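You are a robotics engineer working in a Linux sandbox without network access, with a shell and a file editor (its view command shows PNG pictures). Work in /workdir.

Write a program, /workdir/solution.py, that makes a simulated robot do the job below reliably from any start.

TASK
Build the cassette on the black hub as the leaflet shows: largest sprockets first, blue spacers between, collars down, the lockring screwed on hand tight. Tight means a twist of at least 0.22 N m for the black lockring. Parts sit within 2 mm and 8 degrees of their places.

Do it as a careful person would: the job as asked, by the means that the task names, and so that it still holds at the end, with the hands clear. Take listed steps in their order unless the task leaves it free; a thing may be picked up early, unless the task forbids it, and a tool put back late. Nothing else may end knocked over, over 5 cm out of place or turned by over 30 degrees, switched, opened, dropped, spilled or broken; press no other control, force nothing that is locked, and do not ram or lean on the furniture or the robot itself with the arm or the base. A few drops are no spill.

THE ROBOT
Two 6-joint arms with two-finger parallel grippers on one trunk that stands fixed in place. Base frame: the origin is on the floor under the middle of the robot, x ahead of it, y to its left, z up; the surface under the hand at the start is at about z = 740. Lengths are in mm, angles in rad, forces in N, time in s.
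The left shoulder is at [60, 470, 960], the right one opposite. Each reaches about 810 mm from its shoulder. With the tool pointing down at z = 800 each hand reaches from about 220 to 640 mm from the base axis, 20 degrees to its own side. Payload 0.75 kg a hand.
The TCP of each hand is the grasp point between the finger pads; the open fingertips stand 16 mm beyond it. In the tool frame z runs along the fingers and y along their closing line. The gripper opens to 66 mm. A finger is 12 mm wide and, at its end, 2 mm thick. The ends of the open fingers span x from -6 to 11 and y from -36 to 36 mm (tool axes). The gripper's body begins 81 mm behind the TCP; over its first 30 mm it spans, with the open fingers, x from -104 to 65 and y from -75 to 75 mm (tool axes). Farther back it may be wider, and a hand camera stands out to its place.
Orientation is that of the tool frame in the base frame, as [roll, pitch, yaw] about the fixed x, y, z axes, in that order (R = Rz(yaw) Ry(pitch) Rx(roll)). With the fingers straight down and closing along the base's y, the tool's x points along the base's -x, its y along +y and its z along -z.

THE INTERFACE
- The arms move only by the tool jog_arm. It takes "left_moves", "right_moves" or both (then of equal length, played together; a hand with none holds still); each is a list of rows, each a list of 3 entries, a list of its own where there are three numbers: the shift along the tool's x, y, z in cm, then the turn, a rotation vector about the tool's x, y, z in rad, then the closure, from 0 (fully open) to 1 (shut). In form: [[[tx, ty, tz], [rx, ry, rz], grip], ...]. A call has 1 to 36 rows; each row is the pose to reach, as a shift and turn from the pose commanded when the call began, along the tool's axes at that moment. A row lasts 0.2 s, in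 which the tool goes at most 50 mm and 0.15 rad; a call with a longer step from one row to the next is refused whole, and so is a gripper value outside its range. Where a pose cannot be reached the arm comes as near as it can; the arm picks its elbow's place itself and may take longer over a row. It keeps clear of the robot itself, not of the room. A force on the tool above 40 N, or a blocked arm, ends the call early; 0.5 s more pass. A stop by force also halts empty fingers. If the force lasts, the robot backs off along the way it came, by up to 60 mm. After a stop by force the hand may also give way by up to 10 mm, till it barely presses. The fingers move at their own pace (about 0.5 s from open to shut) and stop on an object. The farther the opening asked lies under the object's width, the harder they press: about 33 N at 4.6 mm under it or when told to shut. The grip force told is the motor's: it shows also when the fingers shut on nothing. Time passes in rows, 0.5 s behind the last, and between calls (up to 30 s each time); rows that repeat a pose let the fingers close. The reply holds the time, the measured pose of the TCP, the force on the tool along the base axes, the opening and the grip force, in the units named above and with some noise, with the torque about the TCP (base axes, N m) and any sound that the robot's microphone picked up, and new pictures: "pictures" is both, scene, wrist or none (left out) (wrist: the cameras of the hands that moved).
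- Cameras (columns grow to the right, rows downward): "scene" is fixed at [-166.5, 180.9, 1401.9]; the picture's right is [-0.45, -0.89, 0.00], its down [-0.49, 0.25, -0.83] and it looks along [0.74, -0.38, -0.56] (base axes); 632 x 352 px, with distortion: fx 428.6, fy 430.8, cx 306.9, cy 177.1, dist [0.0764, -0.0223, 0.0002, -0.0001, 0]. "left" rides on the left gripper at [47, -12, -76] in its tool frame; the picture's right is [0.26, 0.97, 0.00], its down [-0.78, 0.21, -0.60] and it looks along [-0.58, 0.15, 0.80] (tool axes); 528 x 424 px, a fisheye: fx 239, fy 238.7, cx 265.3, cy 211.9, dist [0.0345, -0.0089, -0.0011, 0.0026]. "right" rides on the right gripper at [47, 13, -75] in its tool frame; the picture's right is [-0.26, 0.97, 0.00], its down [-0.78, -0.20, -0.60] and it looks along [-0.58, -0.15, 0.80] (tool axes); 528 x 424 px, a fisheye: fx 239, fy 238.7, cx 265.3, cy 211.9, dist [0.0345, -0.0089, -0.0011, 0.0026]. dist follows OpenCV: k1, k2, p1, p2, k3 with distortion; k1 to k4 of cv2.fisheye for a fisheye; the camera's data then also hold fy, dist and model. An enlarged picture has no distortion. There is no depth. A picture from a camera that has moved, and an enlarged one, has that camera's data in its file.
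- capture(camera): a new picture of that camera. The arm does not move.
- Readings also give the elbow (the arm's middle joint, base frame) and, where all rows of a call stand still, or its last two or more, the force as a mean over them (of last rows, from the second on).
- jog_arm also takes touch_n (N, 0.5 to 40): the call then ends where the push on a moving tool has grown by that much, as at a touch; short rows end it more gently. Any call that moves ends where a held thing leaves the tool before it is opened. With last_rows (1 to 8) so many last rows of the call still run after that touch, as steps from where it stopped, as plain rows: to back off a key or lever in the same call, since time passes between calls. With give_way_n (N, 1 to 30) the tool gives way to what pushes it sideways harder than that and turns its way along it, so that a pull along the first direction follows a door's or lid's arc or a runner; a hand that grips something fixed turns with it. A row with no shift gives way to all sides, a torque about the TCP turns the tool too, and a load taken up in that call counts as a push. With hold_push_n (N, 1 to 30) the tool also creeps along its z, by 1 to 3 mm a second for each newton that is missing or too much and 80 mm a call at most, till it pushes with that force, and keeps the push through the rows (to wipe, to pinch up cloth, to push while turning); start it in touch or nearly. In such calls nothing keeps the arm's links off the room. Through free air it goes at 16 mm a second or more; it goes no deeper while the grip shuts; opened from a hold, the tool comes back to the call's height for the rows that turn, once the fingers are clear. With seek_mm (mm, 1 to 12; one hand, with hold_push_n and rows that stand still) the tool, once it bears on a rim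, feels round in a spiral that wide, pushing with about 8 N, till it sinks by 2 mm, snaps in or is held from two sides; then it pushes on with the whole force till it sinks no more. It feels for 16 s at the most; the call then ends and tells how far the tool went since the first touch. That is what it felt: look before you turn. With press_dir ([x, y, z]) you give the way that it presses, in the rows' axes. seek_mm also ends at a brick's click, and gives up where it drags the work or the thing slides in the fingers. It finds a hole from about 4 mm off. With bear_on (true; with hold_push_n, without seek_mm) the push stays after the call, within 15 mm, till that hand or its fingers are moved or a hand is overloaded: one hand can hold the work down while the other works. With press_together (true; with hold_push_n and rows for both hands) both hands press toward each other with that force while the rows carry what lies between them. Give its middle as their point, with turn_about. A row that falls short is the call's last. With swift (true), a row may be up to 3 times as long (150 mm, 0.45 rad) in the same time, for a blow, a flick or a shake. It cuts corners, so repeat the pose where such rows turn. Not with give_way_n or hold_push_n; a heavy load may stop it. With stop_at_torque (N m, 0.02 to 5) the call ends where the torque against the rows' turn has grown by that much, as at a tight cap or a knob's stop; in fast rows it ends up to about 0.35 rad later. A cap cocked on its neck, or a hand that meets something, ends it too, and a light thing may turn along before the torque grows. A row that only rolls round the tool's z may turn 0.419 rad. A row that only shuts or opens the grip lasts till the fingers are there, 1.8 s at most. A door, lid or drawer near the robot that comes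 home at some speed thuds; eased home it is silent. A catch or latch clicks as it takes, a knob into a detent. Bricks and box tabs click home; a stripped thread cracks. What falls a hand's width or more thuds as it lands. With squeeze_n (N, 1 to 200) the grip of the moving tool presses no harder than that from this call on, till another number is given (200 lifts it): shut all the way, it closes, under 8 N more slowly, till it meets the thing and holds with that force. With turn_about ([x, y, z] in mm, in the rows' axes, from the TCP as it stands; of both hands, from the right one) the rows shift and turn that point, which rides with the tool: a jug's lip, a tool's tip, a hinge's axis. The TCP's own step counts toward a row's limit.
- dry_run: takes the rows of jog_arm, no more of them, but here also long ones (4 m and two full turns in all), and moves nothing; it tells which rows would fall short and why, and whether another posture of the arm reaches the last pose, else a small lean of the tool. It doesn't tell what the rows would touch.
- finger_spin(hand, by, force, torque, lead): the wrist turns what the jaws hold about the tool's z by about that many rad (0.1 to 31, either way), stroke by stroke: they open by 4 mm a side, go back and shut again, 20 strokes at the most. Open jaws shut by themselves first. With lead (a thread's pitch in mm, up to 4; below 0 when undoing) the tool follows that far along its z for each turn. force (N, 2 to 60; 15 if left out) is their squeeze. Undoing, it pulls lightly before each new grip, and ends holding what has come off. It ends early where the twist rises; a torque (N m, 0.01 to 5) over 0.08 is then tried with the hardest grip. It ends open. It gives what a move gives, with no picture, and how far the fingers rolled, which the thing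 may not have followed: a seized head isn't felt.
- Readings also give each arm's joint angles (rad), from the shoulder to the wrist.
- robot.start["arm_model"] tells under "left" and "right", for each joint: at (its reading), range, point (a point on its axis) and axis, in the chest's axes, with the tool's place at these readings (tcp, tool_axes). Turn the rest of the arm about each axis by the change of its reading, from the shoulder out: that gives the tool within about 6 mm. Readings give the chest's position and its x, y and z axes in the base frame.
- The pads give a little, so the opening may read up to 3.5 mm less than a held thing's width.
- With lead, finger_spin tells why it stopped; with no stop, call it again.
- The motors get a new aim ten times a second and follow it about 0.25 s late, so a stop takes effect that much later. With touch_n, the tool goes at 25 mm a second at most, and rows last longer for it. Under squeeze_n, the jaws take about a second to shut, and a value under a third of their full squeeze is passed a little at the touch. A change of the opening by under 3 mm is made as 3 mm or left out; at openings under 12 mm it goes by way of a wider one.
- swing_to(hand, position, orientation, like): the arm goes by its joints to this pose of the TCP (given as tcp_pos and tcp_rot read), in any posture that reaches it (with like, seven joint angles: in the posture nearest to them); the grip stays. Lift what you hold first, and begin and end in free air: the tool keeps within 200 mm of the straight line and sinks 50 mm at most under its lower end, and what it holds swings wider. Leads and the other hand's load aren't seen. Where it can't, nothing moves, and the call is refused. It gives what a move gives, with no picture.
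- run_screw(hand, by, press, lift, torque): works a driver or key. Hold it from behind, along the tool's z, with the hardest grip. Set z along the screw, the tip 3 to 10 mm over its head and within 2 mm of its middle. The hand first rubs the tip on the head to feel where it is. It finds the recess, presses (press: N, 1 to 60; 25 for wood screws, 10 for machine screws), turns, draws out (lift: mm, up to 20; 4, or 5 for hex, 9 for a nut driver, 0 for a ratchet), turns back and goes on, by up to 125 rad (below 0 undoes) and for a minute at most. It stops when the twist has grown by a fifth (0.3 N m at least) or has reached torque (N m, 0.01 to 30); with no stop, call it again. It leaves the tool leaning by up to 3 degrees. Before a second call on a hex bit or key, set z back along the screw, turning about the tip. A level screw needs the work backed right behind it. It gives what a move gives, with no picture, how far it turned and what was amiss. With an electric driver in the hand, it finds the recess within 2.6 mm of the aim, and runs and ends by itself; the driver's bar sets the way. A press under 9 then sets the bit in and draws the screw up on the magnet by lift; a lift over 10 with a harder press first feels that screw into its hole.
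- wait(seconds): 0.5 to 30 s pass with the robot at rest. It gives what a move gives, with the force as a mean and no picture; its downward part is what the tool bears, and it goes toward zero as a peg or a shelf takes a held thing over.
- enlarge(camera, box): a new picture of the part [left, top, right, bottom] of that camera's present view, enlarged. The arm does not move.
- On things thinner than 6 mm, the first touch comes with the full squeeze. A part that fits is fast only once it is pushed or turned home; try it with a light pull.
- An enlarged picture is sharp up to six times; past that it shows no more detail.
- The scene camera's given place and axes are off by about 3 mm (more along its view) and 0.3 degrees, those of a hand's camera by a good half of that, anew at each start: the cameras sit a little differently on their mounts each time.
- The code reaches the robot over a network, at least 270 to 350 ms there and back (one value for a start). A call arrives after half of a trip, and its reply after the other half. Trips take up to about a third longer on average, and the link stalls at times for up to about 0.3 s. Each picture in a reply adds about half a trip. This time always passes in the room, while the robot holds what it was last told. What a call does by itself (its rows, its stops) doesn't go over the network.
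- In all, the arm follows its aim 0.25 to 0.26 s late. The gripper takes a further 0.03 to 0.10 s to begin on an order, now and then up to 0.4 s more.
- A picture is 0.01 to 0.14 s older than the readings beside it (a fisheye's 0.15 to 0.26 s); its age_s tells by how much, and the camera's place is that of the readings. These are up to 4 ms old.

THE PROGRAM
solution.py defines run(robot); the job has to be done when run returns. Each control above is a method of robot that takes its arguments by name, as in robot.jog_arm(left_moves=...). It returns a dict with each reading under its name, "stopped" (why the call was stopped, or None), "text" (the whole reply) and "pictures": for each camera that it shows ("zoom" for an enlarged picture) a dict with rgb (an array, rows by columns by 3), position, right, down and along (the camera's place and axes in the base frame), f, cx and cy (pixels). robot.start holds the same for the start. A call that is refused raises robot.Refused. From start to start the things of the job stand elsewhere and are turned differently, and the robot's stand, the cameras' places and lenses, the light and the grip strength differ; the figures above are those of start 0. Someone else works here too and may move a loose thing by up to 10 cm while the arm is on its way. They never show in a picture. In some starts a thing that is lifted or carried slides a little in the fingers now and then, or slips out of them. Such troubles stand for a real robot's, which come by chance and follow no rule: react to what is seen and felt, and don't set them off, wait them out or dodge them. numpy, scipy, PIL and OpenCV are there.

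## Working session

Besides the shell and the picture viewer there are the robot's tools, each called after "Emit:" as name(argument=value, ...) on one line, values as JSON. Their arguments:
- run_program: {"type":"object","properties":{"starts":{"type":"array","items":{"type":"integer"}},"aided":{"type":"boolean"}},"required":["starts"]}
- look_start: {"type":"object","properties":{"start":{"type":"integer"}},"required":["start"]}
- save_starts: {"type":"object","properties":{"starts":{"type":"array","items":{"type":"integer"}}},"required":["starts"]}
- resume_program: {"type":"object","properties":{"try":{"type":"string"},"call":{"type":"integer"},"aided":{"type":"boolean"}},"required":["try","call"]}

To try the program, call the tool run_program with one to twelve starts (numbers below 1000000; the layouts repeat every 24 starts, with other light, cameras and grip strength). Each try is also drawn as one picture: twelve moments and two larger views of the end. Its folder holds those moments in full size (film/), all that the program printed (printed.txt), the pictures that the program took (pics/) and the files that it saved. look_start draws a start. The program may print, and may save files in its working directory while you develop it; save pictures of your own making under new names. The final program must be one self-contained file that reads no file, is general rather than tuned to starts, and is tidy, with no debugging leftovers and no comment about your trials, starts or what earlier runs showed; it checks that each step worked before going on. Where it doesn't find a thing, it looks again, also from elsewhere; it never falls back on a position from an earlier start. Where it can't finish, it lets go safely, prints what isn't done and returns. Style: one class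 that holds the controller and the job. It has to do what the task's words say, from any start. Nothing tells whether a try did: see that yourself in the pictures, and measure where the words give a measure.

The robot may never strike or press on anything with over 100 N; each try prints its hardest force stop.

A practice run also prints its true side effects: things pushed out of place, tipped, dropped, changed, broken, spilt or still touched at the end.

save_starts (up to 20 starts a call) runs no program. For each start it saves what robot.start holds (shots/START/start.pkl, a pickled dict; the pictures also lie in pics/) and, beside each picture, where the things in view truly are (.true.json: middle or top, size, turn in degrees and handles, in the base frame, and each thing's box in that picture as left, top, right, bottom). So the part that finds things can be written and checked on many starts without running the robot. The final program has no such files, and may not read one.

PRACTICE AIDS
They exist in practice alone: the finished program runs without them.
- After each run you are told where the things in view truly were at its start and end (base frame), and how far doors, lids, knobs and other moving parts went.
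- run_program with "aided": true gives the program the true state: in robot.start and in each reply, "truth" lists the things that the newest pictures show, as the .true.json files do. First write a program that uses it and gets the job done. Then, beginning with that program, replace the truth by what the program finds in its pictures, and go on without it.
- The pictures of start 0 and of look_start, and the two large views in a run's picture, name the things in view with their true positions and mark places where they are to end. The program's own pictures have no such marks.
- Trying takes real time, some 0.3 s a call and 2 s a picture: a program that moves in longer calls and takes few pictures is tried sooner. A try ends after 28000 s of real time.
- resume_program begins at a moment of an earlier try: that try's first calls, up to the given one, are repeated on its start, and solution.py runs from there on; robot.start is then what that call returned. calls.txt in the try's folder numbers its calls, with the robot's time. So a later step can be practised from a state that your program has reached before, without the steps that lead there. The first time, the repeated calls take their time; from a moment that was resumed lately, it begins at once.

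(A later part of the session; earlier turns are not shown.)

```bash
cd /workdir && cat src/e_parts.py src/e_shape.py
```

```text
# ---------------------------------------------------------------- the parts, in the leaflet's order

HUB_HEIGHT = 157.0
SPLINE_LENGTH = 35.0
PLATE = 1.8
COLLAR = 20.4
FINGER_END = 16.0
FINGER_EDGES = (-3.5, 8.5)
OPEN_WIDTH = 66.0
BACKWARD = np.array([0.0, 0.0, -1.0])  # in the tool's axes
TOUCH_DOWN = 2.5  # how far the fingertips aim under a surface that they are to rest on
# The leans of a grasp from above, in degrees, and their worth.
LEANS = {14: 1.0, 0: 0.6, 22: 0.5, -14: 0.4, 30: 0.3, 38: 0.2, -28: 0.15, 46: 0.12, 54: 0.06}


def pitch_radius(teeth):
    return 6.35 / np.sin(np.pi / teeth)


def standing(name, teeth, height, slot, grip, release):
    """A sprocket in the holder, which the left hand slides on by its faces."""
    radius = pitch_radius(teeth) + 1.4
    return Record(name=name, kind="sprocket", teeth=teeth, radius=radius, height=height, bore=16.2, grip=grip,
                  release=release, hand="left", slab="holder", home=shift(slot, 0, 9.5 + radius) @ turn_y(np.pi / 2))


def lying(name, kind, teeth, peg):
    """A part on the peg board, which the right hand slides on by its rim."""
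    radius, height, bore, rest = {"spacer": (20.75, 2.52, 18.0, 23.3), "lockring": (19.5, 14.0, 11.0, 17.0),
                                  "sprocket": (pitch_radius(max(teeth, 11)) + 1.4, 4.3, 16.2, 24.1)}[kind]
    return Record(name=name, kind=kind, teeth=teeth, radius=radius, height=height, bore=bore, grip=bore - 4,
                  release=None, hand="right", slab="board", home=shift(*peg, rest))


def cassette_parts():
    """A part's frame lies in its middle, with z toward the lockring; rim is the z of its widest plate, and grip the
    fingertips' distance from its axis when they pinch its faces.  The other levels are those of its underside, from
    the top of the freehub: bottom when it is seated, release when the fingers can go no deeper."""
    parts = [standing("sprocket cluster", 30, 10.44, 41, 28, -33.5),
             lying("first spacer", "spacer", 0, (-85, -42)),
             standing("21-tooth sprocket", 21, PLATE, -40, 27, -9.5),
             lying("second spacer", "spacer", 0, (0, 42)),
             standing("19-tooth sprocket", 19, PLATE, 80, 26, -8.0),
             lying("third spacer", "spacer", 0, (85, -42)),
             standing("17-tooth sprocket", 17, PLATE, -80, 25, -6.0),
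             standing("15-tooth sprocket", 15, 4.3, 0, 23.5, -6.0),
             lying("13-tooth sprocket", "sprocket", 13, (-85, 42)),
             lying("11-tooth sprocket", "sprocket", 11, (0, -42)),
             lying("lockring", "lockring", 0, (85, 42))]
    stack = -SPLINE_LENGTH
    for part in parts:
        part.bottom, stack = (-2.6 if part.kind == "lockring" else stack), stack + part.height
        part.rim = {"spacer": 0.0, "lockring": 3.3, "sprocket": (part.height - PLATE) / 2}[part.kind]
        part.mass, part.rim = (0.3, -part.rim) if part.teeth == 30 else (0.002 * part.teeth, part.rim)
        part.state, part.pose, part.tried, part.tries, part.slack = "home", None, [], 0, 0
        part.grasps = sorted(face_grasps(part) + edge_grasps(part), key=lambda grasp: -grasp.worth)
    return parts


# A grasp has the tool's pose T in the part's frame, the width between the shut and between the open fingers, and
# the shift back, in the tool's axes, that frees them.  With one marked own, the part's hand can slide it on the hub.

def face_grasps(part):
    """Grasps across the part's thickness."""
    middle, width = (part.rim, PLATE) if part.teeth == 15 else (0.0, part.height)
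    tool = shift(-part.grip - FINGER_END, 0, middle) @ turn_y(np.pi / 2)
    back = (part.radius - part.grip + 15) * BACKWARD
    return [Record(T=turn_z(a * DEG) @ tool @ turn_z(roll * DEG), kind="face", own=part.hand == "left", worth=worth,
                   width=width, spread=part.height + gap, back=back, press=0.0, at_hub=None)
            for a in range(0, 360, 5) for roll in (-90, 90) for gap, worth in ((18, 1.0), (9, 0.5))]


def pinch(lean, height, floor):
    """The tool from above, closing along y and leaning by so many degrees toward x, with its pads centred on
    the point (0, 0, height) and their lowest corners at floor."""
    lean, depth = lean * DEG, height - floor
    inward = min(depth / np.tan(2 * abs(lean) + 1e-3), np.ptp(FINGER_EDGES) / 2 - depth * np.tan(abs(lean)))
    side, corner = (1, FINGER_EDGES[1]) if lean >= 0 else (-1, FINGER_EDGES[0])
    return shift(-side * inward, 0, floor) @ POINT_DOWN @ turn_y(-lean) @ shift(-corner, 0, -FINGER_END)


def edge_spans(part, side):
    """Where fingers from this side can close on the part: across it ("rim") or from its bore to its rim ("wall").
    Each has the outer radius, the number of places around, the levels of the grip and of the fingers' ends, how far
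    these are pressed down, the play of the open fingers and the worth.  The fingers reach past the widest plate or
    down to what it lies on; where that plate is the lowest, they rest on it and take what stands out of it."""
    if part.teeth == 30 and side > 0:
        return [("wall", pitch_radius(24) + 1.4, 24, -part.rim, PLATE / 2, TOUCH_DOWN, 7, 0.4)]
    height, under, spans = side * part.rim, -part.height / 2, []
    if 2 * part.radius < OPEN_WIDTH - 8:
        spans += [("rim", part.radius, 36, height, height - (3.1 if part.teeth else 4.0), 0.0, 16, 1.0),
                  ("rim", part.radius, 36, height, under, TOUCH_DOWN, 16, 0.5)]
    if part.kind != "lockring":
        spans += [("wall", part.radius, part.teeth or 18, height, height - depth, 0.0, 16, worth)
                  for depth, worth in ((7.0, 0.5), (3.5, 0.25))]
    if part.teeth and height < 0:
        spans += [("rim", COLLAR, 36, PLATE / 2, under + PLATE, TOUCH_DOWN, 7, 0.3)]
    elif part.kind != "lockring":
        spans += [("wall", part.radius, part.teeth or 18, height, under, TOUCH_DOWN, 16, 0.25)]
    return spans


def edge_grasps(part):
    """Grasps from above or below.  Only upright fingers get a hold on a thin plate that lies on a surface."""
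    grasps = []
    for side, lean in product((1, -1), LEANS):
        for kind, outer, count, height, floor, press, play, worth in edge_spans(part, side):
            inner = part.bore - 2 if kind == "wall" else -outer
            slant = np.tan(abs(lean) * DEG) * (kind == "wall")
            if floor < height - 10 or (part.height / 2 - floor) * slant > 8 or lean and height - floor < 1:
                continue
            tool = shift(0, (outer + inner) / 2, -press) @ pinch(lean, height, floor)
            back = 30 * (BACKWARD if lean < 30 else UP @ tool[:3, :3])
            grasps += [Record(T=turn_z(a) @ (tool if side > 0 else POINT_DOWN @ tool), kind=kind, press=press,
                              own=kind == "rim" and side > 0, worth=worth * LEANS[lean], width=outer - inner,
                              spread=min(outer - inner + play, OPEN_WIDTH), back=back, at_hub=None)
                       for a in np.arange(count) * 2 * np.pi / count - np.pi / 2]
    return grasps


def hooks(part, hand):
    """Poses of the shut fingers, in the form of grasps: in the bore of a resting part, the deeper the better, or
    pressed into its windows or on its upper face.  Their play is how far the fingers go before the part follows."""
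    centre, upper = part.pose[:3, 3], np.sign(part.pose[2, 2]) * part.height / 2 * UP
    spots = [(centre - (part.height / 2 + depth) * UP, part.bore - 4, worth)
             for depth, worth in ((8, 1.0), (4, 0.8), (0, 0.6), (-6, 0.5)) if depth > 1 - part.height]
    radius = 32 if part.teeth == 30 else max(part.radius - 7, part.bore + 1.5)
    spots += [(point, 3.0, 0.15) for point in carry(part.pose, radius * level(np.arange(20, 360, 40) * DEG) + upper)]
    tip = np.array([(x, y, FINGER_END) for x in FINGER_EDGES for y in (-2, 2)])
    found = []
    for heading, lean, roll in product(range(-80, 81, 20), (0, 20, 38, 50), range(0, 360, 45)):
        R = turn_z(outward(hand, centre) + heading * DEG) @ POINT_DOWN @ turn_y(-lean * DEG) @ turn_z(roll * DEG)
        corners = carry(R, tip)
        lowest = corners[corners[:, 2].argmin()]
        point = np.r_[(lowest + corners.mean(0))[:2] / 2, lowest[2] + TOUCH_DOWN]
        found += [Record(T=inverse(part.pose) @ pose(p=spot - point) @ R, kind="hook", own=False, play=play, width=0,
                         worth=worth * (1 - lean / 100), spread=0, back=30 * UP @ R[:3, :3], press=TOUCH_DOWN)
                  for spot, play, worth in spots if lean or not heading]
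    return found


def pivoted(held, angle):
    """A held part's pose after it has turned about the fingers' closing line."""
    return pose(turn_y(angle)[:3, :3] @ held[:3, :3], held[:3, 3])


def alike(A, B, degrees):
    return np.trace(A[:3, :3].T @ B[:3, :3]) > 1 + 2 * np.cos(degrees * DEG) and np.linalg.norm((A - B)[:3, 3]) < 30


# ---------------------------------------------------------------- room to move

HAND_BALLS = np.array([[0, y, -85, 22] for y in (-58, -29, 0, 29, 58)]
                      + [[54, 0, -80, 25], [-60, 0, -122, 24], [-95, 0, -117, 30]]
                      + [[-3, 0, z, 38] for z in (-120, -160, -200)], float)
FINGER_TIPS = [len(HAND_BALLS) + k for k in (0, 1, 3, 4)]
FINGER_SKIN = np.array([(x, y, FINGER_END - back) for back in (0, 5, 10, 17, 25) for y in (0, 2.5 + 0.4 * back)
                        for x in np.linspace(FINGER_EDGES[0] - 0.4 * back, FINGER_EDGES[1] + 0.35 * back, 3)])
KEEP_OUT = [[0, 0, 0, 175, 600, 0, 835],  # the robot's stand and the feet of its arms
            [60, 470, 0, 0, 0, 65, 1000],
            [60, -470, 0, 0, 0, 65, 1000],
            [400, -760, 0, 600, 100, 0, 2000],  # the wall on the right
            [625, 300, 0, 55, 75, 0, 775],  # the next workplace: its tray, its hub and its parts
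            [500, 435, 0, 0, 0, 50, 900],
            [570, 650, 0, 170, 130, 0, 800]]


def arm_balls(hand, q, errors, opening):
    """Balls (x, y, z, radius) that cover the forearm, the gripper and the fingers."""
    T = true_tool(hand, q, errors)
    elbow, wrist = links(hand, q)[0][:3, 3], carry(T, (0, 0, -HAND))
    fingers = [[x, side * (opening / 2 + y), z, r] for side in (-1, 1)
               for x, y, z, r in ((2, 1, 11, 6), (0, 6, -8, 13), (0, 14, -40, 26))]
    balls = np.vstack([HAND_BALLS, fingers])
    forearm = [[*(elbow + share * (wrist - elbow)), 38] for share in np.linspace(0, 0.85, 6)]
    return np.vstack([np.c_[carry(T, balls[:, :3]), balls[:, 3]], forearm])


def finger_points(T, openings):
    """Points on the ends of both fingers at these openings, as balls of no size."""
    points = np.vstack([(FINGER_SKIN + (0, opening / 2, 0)) * (1, side, 1) for opening in openings for side in (-1, 1)])
    return np.c_[carry(T, points), np.zeros(len(points))]


def part_balls(part, T):
    rim = carry(T, (part.radius - 6) * level(np.linspace(0, 2 * np.pi, 20, endpoint=False)))
    return np.c_[rim, np.full(len(rim), max(6, part.height / 2 + 2))]


def bench_boxes(places, parts):
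    """Boxes (x, y, heading, half length, half width, rounding, top) for the room, the slabs, pegs and slots."""
    boxes = KEEP_OUT + [[*places[name], slab.length / 2, slab.width / 2, 0, TABLE_Z + 10] for name, slab in SLABS.items()]
    for part in parts[:-1]:
        x, y = (slab_pose(places[part.slab]) @ part.home)[:2, 3]
        sizes = ([(0, 0, 15.5, 24), (20, 7, 0, 22)] if part.slab == "board" else
                 [(12, 36, 0, 38)] if part.teeth == 30 else [(8, 30, 0, 26)])
        boxes += [[x, y, places[part.slab][2], *size[:3], TABLE_Z + size[3]] for size in sizes]
    return np.array(boxes)


def leaflet_front(places, parts):
    """The leaflet stands at the back of the bench, behind all that lies there."""
    corners = [carry(slab_pose(places[name]), np.array([(1, 1, 0), (1, -1, 0), (-1, 1, 0), (-1, -1, 0)])
                     * (slab.length / 2, slab.width / 2, 0))[:, 0].max() for name, slab in SLABS.items()]
    return max([578] + corners + [part.pose[0, 3] + part.radius for part in parts if part.state == "found"]) + 12


def beside(others, balls):
    return Record(balls=np.vstack([others.balls, balls]), boxes=others.boxes, front=others.front)


def gaps(balls, others):
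    """Each ball's gap to the others' balls and boxes, the bench and the leaflet behind."""
    x, y, z, r = balls.T
    rounds = cdist(balls[:, :3], others.balls[:, :3]) - others.balls[:, 3]
    bx, by, heading, length, width, rounding, top = others.boxes.T[:, :, None]
    u, v = (np.abs((x - bx) * np.cos(a) + (y - by) * np.sin(a)) for a in (heading, heading + np.pi / 2))
    boxes = outside(outside(u - length, v - width) - rounding, z - top)
    leaflet = np.maximum.reduce([0.9 * (others.front - x) + 0.42 * (z - TABLE_Z), z - 1010, -420 - y])
    return np.minimum.reduce([rounds.min(1), boxes.min(0), z - TABLE_Z, leaflet]) - r


def clearance(balls, others):
    return gaps(balls, others).min()


def overlap(part, T, others):
    """How deep, summed over its rim, the part at T lies in other things."""
    rim = carry(T, part.radius * level(np.arange(72) * 5 * DEG))
    return np.maximum(2 - gaps(np.c_[rim, np.zeros(len(rim))], others), 0).sum()


def outside(a, b):
    """The distance from a corner's solid, given those from its two faces."""
    return np.hypot(np.maximum(a, 0), np.maximum(b, 0)) + np.minimum(np.maximum(a, b), 0)


# ---------------------------------------------------------------- outlines of the hub and the parts
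# An outline is an array of edge points, each with its place, its tangent and the normals of its two faces.

def edge_points(a, b, face, other, spacing):
    """Outline points spread along the straight edges from a to b."""
    rows = []
    for a, b, face, other in zip(*np.broadcast_arrays(a, b, face, other)):
        count = max(1, int(np.linalg.norm(b - a) / spacing))
        rows += [[a + (b - a) * (k + 0.5) / count, unit(b - a), face, other] for k in range(count)]
    return np.array(rows)


def loop(corners, levels, spacing, hollow):
    """The edges of a wall on a closed polygon; levels lists (z, +1 or -1) for its top and bottom edges."""
    ends = np.roll(corners, -1, 0)
    out = np.cross(unit(ends - corners), -UP if hollow else UP)
    return np.vstack([edge_points(corners + z * UP, ends + z * UP, out, side * UP, spacing) for z, side in levels])


def wall(radii, angles, levels, spacing, hollow=False):
    return loop(np.asarray(radii, float)[..., None] * level(np.asarray(angles, float)), levels, spacing, hollow)


def circle(radius, levels, hollow=False, count=60):
    return wall(radius / np.cos(np.pi / count), np.arange(count) * 2 * np.pi / count, levels, 99, hollow)


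def ninefold(outline):
    return np.vstack([outline @ turn_z(k * 40 * DEG)[:3, :3].T for k in range(9)])


def teeth_outline(teeth, levels):
    shares = np.array([0.0, 0.07, 0.14, 0.23, 0.32, 0.41, 0.5])
    heights = np.array([2.0, 2.0, 0.06, -1.37, -2.97, -3.65, -3.78])
    shares, heights = np.r_[-shares[:0:-1], shares[1:-1]], np.r_[heights[:0:-1], heights[1:-1]]
    angles = (np.arange(teeth)[:, None] + 0.5 + shares).ravel() * 2 * np.pi / teeth
    return wall(np.tile(heights, teeth) + pitch_radius(teeth), angles, levels, 9)


def bore_outline(levels):
    angles = np.arange(9)[:, None] * 40 + np.array([-10.32, 0, 10.32, 10.32, 20, 29.68])
    return wall(np.tile([17.38] * 3 + [16.2] * 3, 9), angles.ravel() * DEG, levels, 1.3, True)


def window_outline(outer, levels):
    angles = np.linspace(7.11, 32.89, 5) * DEG
    return ninefold(wall([outer] * 5 + [24.08] * 5, np.r_[angles, angles[::-1]], levels, 3.5, True))


def hole_outline(centre, radius, levels):
    return ninefold(loop(radius * level(np.arange(12) * np.pi / 6) + (centre, 0, 0), levels, 9, True))


@lru_cache(None)
def part_outlines(kind, teeth, side):
    """The round or nine-fold features of a part, and its teeth, as they show from above (side 1) or below (-1)."""
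    def faces(height):
        return [(height / 2, 1), (-height / 2, -1)]

    if kind == "spacer":
        return [np.vstack([circle(18.03, faces(2.7), True), circle(20.4, faces(2.7))])]
    if kind == "lockring":
        end = [circle(10.98, [(7, 1)], True)] if side > 0 else [circle(10.45, [(-7.5, -1)], True),
                                                                circle(12.95, [(-7.5, -1)])]
        return [np.vstack(end + [circle(19.05, [(7, 1), (-0.36, -1)])])]
    if teeth == 30:
        windows = window_outline(39.62 if side > 0 else 51.73, [(5.22 * side, side), ((5.22 - PLATE) * side, -side)])
        rims = [teeth_outline(30, [(PLATE - 5.22, 1), (-5.22, -1)])]
        if side > 0:
            rims += [teeth_outline(27, [(PLATE / 2, 1)]), teeth_outline(24, [(5.22, 1)])]
        return [np.vstack([bore_outline(faces(10.44)), windows]), np.vstack(rims)]
    if teeth <= 15:
        inner = [bore_outline(faces(4.21))] + ([circle(COLLAR, [(-2.1, -1)])] if side < 0 else [])
        return [np.vstack(inner), teeth_outline(teeth, [(2.1, 1), (2.1 - PLATE, -1)])]
    both = faces(PLATE)
    holes = {21: window_outline(33.54, both), 19: hole_outline(27.26, 5.68, both), 17: hole_outline(25.25, 3.64, both)}
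    return [np.vstack([bore_outline(both), holes[teeth]]), teeth_outline(teeth, both)]


@lru_cache(None)
def hub_outlines():
    """The round features of the freehub and its ribs; the origin is the middle of its top, a rib lies on x."""
    rounds = [circle(13.85, [(0, 1)], True), circle(15.3, [(0, 1)]),
              circle(6.99, [(3.02, 1)], count=36), circle(8.47, [(1.44, 1)], count=36)]
    out, side = np.eye(3)[:2]
    ribs = [edge_points([[17.25, -2.64, -1.25]], [[17.25, 2.64, -1.25]], out, UP, 1.3)]
    for s in (-1, 1):
        corner = [[17.25, s * 2.64, -1.25]]
        ribs += [edge_points([[15.97, s * 1.48, 0]], corner, UP, s * side, 1.0),
                 edge_points(corner, [[17.25, s * 2.64, -12]], out, s * side, 2.5)]
    return np.vstack(rounds), ninefold(np.vstack(ribs))


def finger_corners(T, opening):
    """The corners of each finger; the first four are those of its tip."""
    return [carry(T, [[x, side * (opening / 2 + y), z] for x, y, z in (
        (-3, 0, 16), (7, 0, 16), (-3, 2, 16), (7, 2, 16), (-28, 4, -45), (28, 4, -45), (-28, 28, -42), (28, 28, -42))])
        for side in (-1, 1)]


def mask_fingers(view, fingers):
    free = np.ones(view.rgb.shape[:2], np.float32)
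    for corners in fingers:
        if carry(inverse(view.T), corners)[:, 2].min() > 5:
            cv2.fillConvexPoly(free, cv2.convexHull(np.round(project(view, corners)).astype(np.int32)), 0)
    view.free = cv2.erode(free, np.ones((11, 11)), borderValue=0)
    view.covers, view.maps = [], {}


def mask_part(view, part):
    rim = carry(part.pose, (part.radius + 3) * level(np.arange(24) * 15 * DEG))
    if carry(inverse(view.T), rim)[:, 2].min() > 5:
        cv2.fillConvexPoly(view.free, cv2.convexHull(np.round(project(view, rim)).astype(np.int32)), 0)


def part_cover(part, T):
    """A cover is a pile of flat rings that hides what lies behind it."""
    levels = (0, 7) if part.kind == "lockring" else (-part.height / 2, part.height / 2)
    return Record(T=T, levels=levels, inner=part.bore - 0.5, outer=part.radius)


def hub_cover(T):
    return Record(T=T, levels=np.arange(0, -SPLINE_LENGTH, -3), inner=0, outer=16.0)
```

```bash
cd /workdir && cat src/f_fit.py src/g_spot.py; cat src/z_dev.py src/zz_far.py
```

```text
# ---------------------------------------------------------------- finding a known outline in a picture

def edge_maps(view, step):
    """For eight directions, how clearly an edge of that direction shows in the picture, shrunk by step."""
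    small, free = (cv2.resize(image, None, fx=1 / step, fy=1 / step, interpolation=cv2.INTER_AREA)
                   for image in (view.rgb, view.free))
    gx, gy = (cv2.Sobel(np.sqrt(small + 0.05), -1, *order) for order in ((1, 0), (0, 1)))
    strength = [np.linalg.norm(np.cos(a) * gx + np.sin(a) * gy, axis=-1) for a in np.arange(8) * np.pi / 8]
    clear = [np.maximum(strength[k] - strength[(k + 4) % 8], 0) for k in range(8)]
    floor = 0.05 + 2 * np.median(strength[0])
    maps = [(c / (c + floor)).astype(np.float32) for c in clear]
    return free * np.array([cv2.GaussianBlur(m, (0, 0), 0.8) - cv2.GaussianBlur(m, (0, 0), 5) for m in maps])


def in_sight(view, outline, T):
    """Those points of the outline at T that face the camera, lie in the picture and are not covered."""
    sight = unit(carry(inverse(T), view.T[:3, 3]) - outline[:, 0])
    outline = outline[np.einsum("nij,nj->ni", outline[:, 2:], sight).max(1) > 0.1]
    points = carry(T, outline[:, 0])
    free = sample(view.free, project(view, points)) > 0.99
    for cover in view.covers:
        eye, local = carry(inverse(cover.T), view.T[:3, 3]), carry(inverse(cover.T), points)
        share = (np.array(cover.levels)[:, None] - eye[2]) / (local[:, 2] - eye[2])
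        radius = np.linalg.norm((eye + share[..., None] * (local - eye))[..., :2], axis=-1)
        free &= ((share > 1) | (radius < cover.inner) | (radius > cover.outer)).all(0)
    return outline[free]


def matches(view, outline, poses, reach, step=2):
    """These poses, each shifted across the line of sight by up to reach mm to where it fits best; the best first."""
    if step not in view.maps:
        view.maps[step] = edge_maps(view, step)
    distance = np.linalg.norm(poses[0][:3, 3] - view.T[:3, 3])
    span = int(reach * view.focal[0] / distance / step) + 1
    padded = np.pad(view.maps[step], ((0, 0), (span, span + 1), (span, span + 1)))
    windows = np.lib.stride_tricks.sliding_window_view(padded, (2 * span + 1,) * 2, (1, 2))
    found = []
    for T in poses:
        seen = in_sight(view, outline, T)
        pixels, normals = edge_normals(view, carry(T, seen[:, 0]), seen[:, 1] @ T[:3, :3].T)
        column, row = ((pixels + 0.5) / step).astype(int).T
        direction = np.round(np.arctan2(normals[:, 1], normals[:, 0]) * 8 / np.pi).astype(int) % 8
        score = windows[direction, row, column].sum(0) / (len(seen) + 0.1 * len(outline))
        found.append((score.max(), T, np.array(np.unravel_index(score.argmax(), score.shape))[::-1] - span))
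    across = view.T[:3, :2].T
    for _, T, offset in sorted(found, key=lambda entry: -entry[0]):
        slope = project(view, T[:3, 3] + across) - project(view, T[:3, 3])
        yield pose(p=np.linalg.solve(slope.T, step * offset) @ across) @ T


def match(view, outline, poses, reach):
    return next(matches(view, outline, poses, reach))


def outline_edges(view, outline, T, reach):
    """The edges in the picture that lie within reach pixels of the outline at T."""
    seen = in_sight(view, outline, T)
    pixels, normals = edge_normals(view, carry(T, seen[:, 0]), seen[:, 1] @ T[:3, :3].T)
    offsets = np.arange(-reach - 1.5, reach + 1.51, 0.5)
    line, along = pixels[:, None] + normals[:, None] * offsets[:, None], normals[:, None, ::-1] * (1, -1)
    left, right = sample(view.rgb, line - along), sample(view.rgb, line + along)
    rgb = (left + right) / 2
    strength = np.linalg.norm(rgb[:, 4:] - rgb[:, :-4], axis=-1)
    straight = np.linalg.norm(left - right, axis=-1)[:, 2:-2] < 0.6 * strength
    offset, peak = peaks(strength, offsets[2:-2], straight, reach)
    return Record(points=seen[:, 0], pixels=pixels + normals * offset[:, None], normals=normals, seen=peak > 0.035)


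def refine(views, outline, T, spread, reaches=(4, 2.5, 1.5), prior=None):
    """Fits the outline's pose to the edges; returns it with the share of the outline that was confirmed."""
    prior = T if prior is None else prior
    x = np.r_[(inverse(prior) @ T)[:3, 3], rotvec(inverse(prior) @ T)]
    for reach in reaches:
        found = [outline_edges(view, outline, nudged(prior, x), reach) for view in views]

        def residual(x):
            return np.concatenate([edge_misses(view, carry(nudged(prior, x), edges.points), edges)
                                   for view, edges in zip(views, found)])

        x = solve(residual, x, np.array(spread, float), 0.3 + reach / 4, rounds=2)
    count = sum(len(edges.points) for edges in found)
    return nudged(prior, x), (np.abs(residual(x)) < 0.8).sum() / (count + 0.1 * len(outline) * len(views))


def deeper(view, T, steps):
    """T moved along the line of sight by each of these distances."""
    return [pose(p=step * unit(T[:3, 3] - view.T[:3, 3])) @ T for step in steps]


def find_part(view, part, guesses, reach, twist, spread):
    """The part's pose in this view, within reach mm and twist degrees of one of the guesses, and how well it fits."""
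    side = 1 if (view.T[:3, 3] - guesses[0][:3, 3]) @ guesses[0][:3, 2] > 0 else -1
    outlines = part_outlines(part.kind, part.teeth, side)
    whole = np.vstack(outlines)
    twists = np.arange(-twist, twist + 0.1) * DEG if part.teeth else [0]
    if part.teeth and twist >= 20:
        rough = [match(view, outline, [T @ turn_z(a) for T in guesses for a in angles], reach)
                 for outline, angles in ((outlines[0], twists[::2]), (outlines[1], twists[::2] * 9 / part.teeth))]
        guesses = [rough[0] @ turn_z(k * 40 * DEG) for k in range(9)]
        guesses += [rough[1] @ turn_z(k * 2 * np.pi / part.teeth) for k in range(part.teeth)]
        T = match(view, whole, guesses, 1)
        T = match(view, whole, [U @ turn_z(a * DEG) for U in deeper(view, T, range(-4, 5, 2)) for a in (-1, 0, 1)], 1)
    else:
        T = match(view, whole, [T @ turn_z(a) for T in guesses for a in twists], reach)
    return refine([view], whole, T, np.r_[spread, 0.05 * bool(part.teeth)])


def front_plate(part, side):
    """The teeth and the level of the plate that shows best from this side."""
    return (24, -part.rim) if part.teeth == 30 and side > 0 else (part.teeth, part.rim)


def rough_outline(part, side):
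    """A part's outline about its front plate, without the features that depend on the turn of its splines."""
    if part.teeth:
        return np.vstack([teeth_outline(front_plate(part, side)[0], [(0, side)]), circle(16.8, [(0, side)], True)])
    return part_outlines(part.kind, 0, side)[0] - np.outer((1, 0, 0, 0), part.rim * UP)


def levelled(T):
    axis = np.cross(T[:3, 2], UP) * np.sign(T[2, 2])
    return pose(turn(unit(axis) * np.arccos(min(abs(T[2, 2]), 1)))[:3, :3] @ T[:3, :3], T[:3, 3])


def facing(view, T):
    return T if (view.T[:3, 3] - T[:3, 3]) @ T[:3, 2] > 0 else T @ TURN_OVER


def colour_fits(view, part, T):
    """Whether the part's face at T has the right colour."""
    ring = ((part.bore + 1 + min(part.radius, 21)) / 2 * level(np.arange(36) * 10 * DEG) + UP * part.height / 2)
    rgb = sample(view.rgb, project(view, carry(facing(view, T), ring)), 1.0)
    blue, dark = np.mean(tint(rgb, "blue") > 1) > 0.5, np.mean(rgb.max(1) < 0.6) > 0.5
    return {"spacer": blue, "lockring": dark and not blue, "sprocket": not blue}[part.kind]


def either_side(view, part, T, share):
    """The pose T and its fit or, if that fits clearly better, the same with the part turned over."""
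    if part.height < 3:
        return T, share
    over = T @ shift(0, 0, part.rim) @ TURN_OVER @ shift(0, 0, -part.rim)
    over, other = find_part(view, part, deeper(view, over, (-2, 0, 2)), 2, 20, [3, 3, 3, 0.05, 0.05])
    return (over, other) if other > share + 0.05 else (T, share)


def close_in(view, part, guess):
    """The part's pose and its fit, from a guess of its front plate that may be off and the wrong side up."""
    tilts = [np.array([a, b, 0]) * DEG for a in range(-10, 11, 5) for b in range(-10, 11, 5)]
    fits = []
    for side, flip in ((1, np.eye(4)), (-1, TURN_OVER))[:1 + (part.height > 3)]:
        outline, T = rough_outline(part, side), facing(view, guess) @ flip
        teeth, middle = front_plate(part, side)
        twists = np.array([-2, 0, 2]) * np.pi / 3 / teeth if teeth else [0]
        for size in (1.0, 0.5):
            depths = [U for start in (T, levelled(T)) for U in deeper(view, start, size * np.arange(-15, 16, 3))]
            T = match(view, outline, [U @ turn_z(size * a) for U in depths for a in twists], 8 * size)
            T = match(view, outline, [T @ turn(size * tilt) for tilt in tilts], 2)
        fits.append(find_part(view, part, [T @ shift(0, 0, -middle)], 2, 20, [3, 3, 3, 0.05, 0.05]))
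    T, share = either_side(view, part, *max(fits, key=second))
    edge_on = abs(T[:3, 2] @ unit(T[:3, 3] - view.T[:3, 3])) < 0.2
    sunk = T[2, 3] - part.radius * np.hypot(*T[:2, 2]) < TABLE_Z - 9
    return T, share if colour_fits(view, part, T) and not edge_on and not sunk else 0.0


def mirrored(view, T):
    """The other pose in which a flat ring at T has the same outline."""
    return pose(turn(np.pi * unit(T[:3, 3] - view.T[:3, 3]))[:3, :3] @ T[:3, :3] @ turn_z(np.pi)[:3, :3], T[:3, 3])


def spot(view, part, point, reach):
    """The part's pose and its fit, if it rests in any way within reach mm of this point of a surface."""
    eye, guesses = view.T[:3, 3], []
    for k in np.arange(0.5, 170):
        tilt = np.arccos(1 - k / 170) if k > 1 else 0.0
        for lift in (2, 14):
            height = part.radius * np.sin(tilt) + lift
            centre = eye + (point + 15 * UP - eye) * (eye[2] - point[2] - height) / (eye[2] - point[2] - 15)
            T = facing(view, pose(p=centre) @ turn_z(2.4 * k) @ turn_y(tilt))
            if T[:3, 2] @ unit(eye - centre) > 0.3:
                guesses += [T @ turn_z(2 * np.pi / 3 * n / max(part.teeth, 1)) for n in range(3 if part.teeth else 1)]
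    view.maps[4] = edge_maps(view, 4)
    unmasked = Record(**{**vars(view), "free": np.ones_like(view.free)})
    fits = []
    for side, flip in ((1, np.eye(4)), (-1, TURN_OVER))[:1 + (part.teeth == 30)]:
        tried = []
        for T in islice(matches(unmasked, rough_outline(part, side), [T @ flip for T in guesses], reach, 4), 150):
            if all(np.linalg.norm(T[:2, 3] - U[:2, 3]) > 12 or T[:3, 2] @ U[:3, 2] < 0.9 for U in tried):
                tried.append(T)
        fits += [close_in(view, part, T) for T in tried[:3 if part.teeth == 30 else 7]]
    return max(fits, key=second)


import pickle, traceback, time
np.set_printoptions(linewidth=200, suppress=True, precision=2)
LOG = []
OUT = open('dev.txt', 'w')
def say(*a):
    print(*[round(float(x), 2) if isinstance(x, (float, np.floating)) else x for x in a], file=OUT, flush=True)
class Spy:
    def __init__(self, robot):
        self._r = robot; self.start = robot.start; self.Refused = robot.Refused; self.n = 0
    def __getattr__(self, name):
        def call(**k):
            r = getattr(self._r, name)(**k); self.n += 1
            LOG.append((name, k, {a: b for a, b in r.items() if a not in ('text', 'pictures')}))
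            if r.get('stopped') or any('reach' in a for a in r): say('call', self.n, name, 't', r.get('t'), 'STOP', r.get('stopped'), [(a, r[a]) for a in r if 'reach' in a], r.get('left_tcp_pos'), r.get('right_tcp_pos'))
            if r.get('heard'): say('call', self.n, 'heard', r['heard'])
            return r
        return call
VIEWS = []
T0 = time.time()
def keep(view, tag, part=None, T=None, hub=None):
    d = next((d for d in VIEWS[::-1] if d['id'] == id(view)), None)
    if d is not None and tag == 'spot' and T is None: d['rgb'] = cv2.resize(d['rgb'], None, fx=1/3, fy=1/3, interpolation=cv2.INTER_AREA)
    if d is not None: d.update(tag=tag, part=part and part.name, fit=T, hub=hub, covers=view.covers, guess=None if part is None else part.pose)
def mark(job, name):
    say('##', name, 'call', job.robot.n, 't', job.reply.get('t'), 'real', int(time.time() - T0))
    state = {k: v for k, v in vars(job).items() if k != 'robot' and not callable(v)}
    state['reply'] = {k: v for k, v in job.reply.items() if k != 'pictures'}
    state['arms'] = {h: Record(**vars(a)) for h, a in job.arms.items()}
    for a in state['arms'].values():
        if hasattr(a, 'lens'): a.lens = Record(**{**vars(a.lens), 'rgb': np.zeros(a.lens.rgb.shape, bool)[..., :1], 'free': None, 'maps': None})
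    pickle.dump(state, open('state_%d.pkl' % job.robot.n, 'wb'))
def dev(job_steps, resume=None):
    def run(robot):
        if resume:
            job = CassetteJob.__new__(CassetteJob); vars(job).update(pickle.load(open('/workdir/runs/%s/state_%d.pkl' % resume, 'rb')))
            job.robot = Spy(robot); job.robot.n = resume[1]
        else:
            job = CassetteJob(Spy(robot))
        def placed(v, _f=job.placed):
            v = _f(v); d = {k: x for k, x in vars(v).items() if k not in ('free', 'maps')}; d['rgb'] = np.clip(v.rgb * v.balance + 0.5, 0, 255).astype('u1'); d['call'] = job.robot.n
            d['tools'] = {h: job.tool(h) for h in SIDE}; d['open'] = {h: job.reply[h + '_opening'] for h in SIDE}; d['id'] = id(v)
            VIEWS.append(d); return v
        job.placed = placed
        try:
            job_steps(job)
        except Exception:
            print(traceback.format_exc()[-1500:]); say('CRASH', traceback.format_exc()[-1500:])
        say('## end call', job.robot.n, 't', job.reply.get('t'), 'real', int(time.time() - T0))
        pickle.dump(dict(log=LOG, views=VIEWS, errors=job.errors, places=job.places, hub=job.hub), open('log.pkl', 'wb'))
    return run
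run = dev(CassetteJob.build)
def scatter(job,part,rng,xs):
    hand=part.holder; things=job.things(); tool=inverse(job.arms[hand].held); options=[]
    for R in Rotation.random(20000,rng).as_matrix():
        h=part.radius*np.hypot(*R[2,:2])+part.height/2
        T=pose(R,(rng.uniform(*xs),rng.uniform(-300,200),TABLE_Z+h+rng.uniform(8,50)))
        if job.ease(hand,T@tool,things,job.opening(hand))>0.1 and clearance(part_balls(part,T),things)>4 and joint_margin(true_joints(hand,T@tool@pose(p=part.grasp.back),job.errors[hand]))>0.1:
            options.append(T@tool)
            if len(options)>3: break
    goal=options[-1]; job.park(OTHER[hand]); job.travel(hand,job.joints(hand,goal))
    say('## scatter',part.name,part.pose[:3,3],part.pose[:3,2])
    part.state='lost'; job.let_go(hand,part.grasp.spread,part.grasp.back)
def regain(job,part):
    if part.state=='held':
        part.tries+=1
        if part.tries>2: job.put_down(part)
    if part.state=='lost': job.search(part)
    if part.state in ('home','found'): job.fetch(part)
    for _ in range(3):
        if part.state=='held' and not job.can_slide(part): job.hand_over(part)
    say('## REGAINED',part.name,job.can_slide(part),job.reply.get('t'))
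def probe(job):
    rng=np.random.default_rng(int(job.robot.start['left_tcp_pos'][0]*10)+SEED)
    real=job.zoom; count=[0]
    def zoom(*a):
        count[0]+=1
        if count[0]>130: raise RuntimeError('probe: too many pictures')
        return real(*a)
    job.zoom=zoom
    for hand in SIDE: job.fix_aim(hand, job.arms[hand].q)
    job.insist(4,job.survey); job.insist(4,job.find_hub); mark(job,'surveyed')
    for part,repeats in zip(job.parts,REPEATS):
        count[0]=0; job.insist(10,regain,job,part)
        for _ in range(repeats):
            count[0]=0
            with suppress(InterruptedError): scatter(job,part,rng,XS)
            job.insist(10,regain,job,part)
        job.insist(7,job.mount,part)
    job.insist(3,job.clear_hands)
SEED,REPEATS,XS=1,(2,1,3),(560,630)
run=dev(probe)
```

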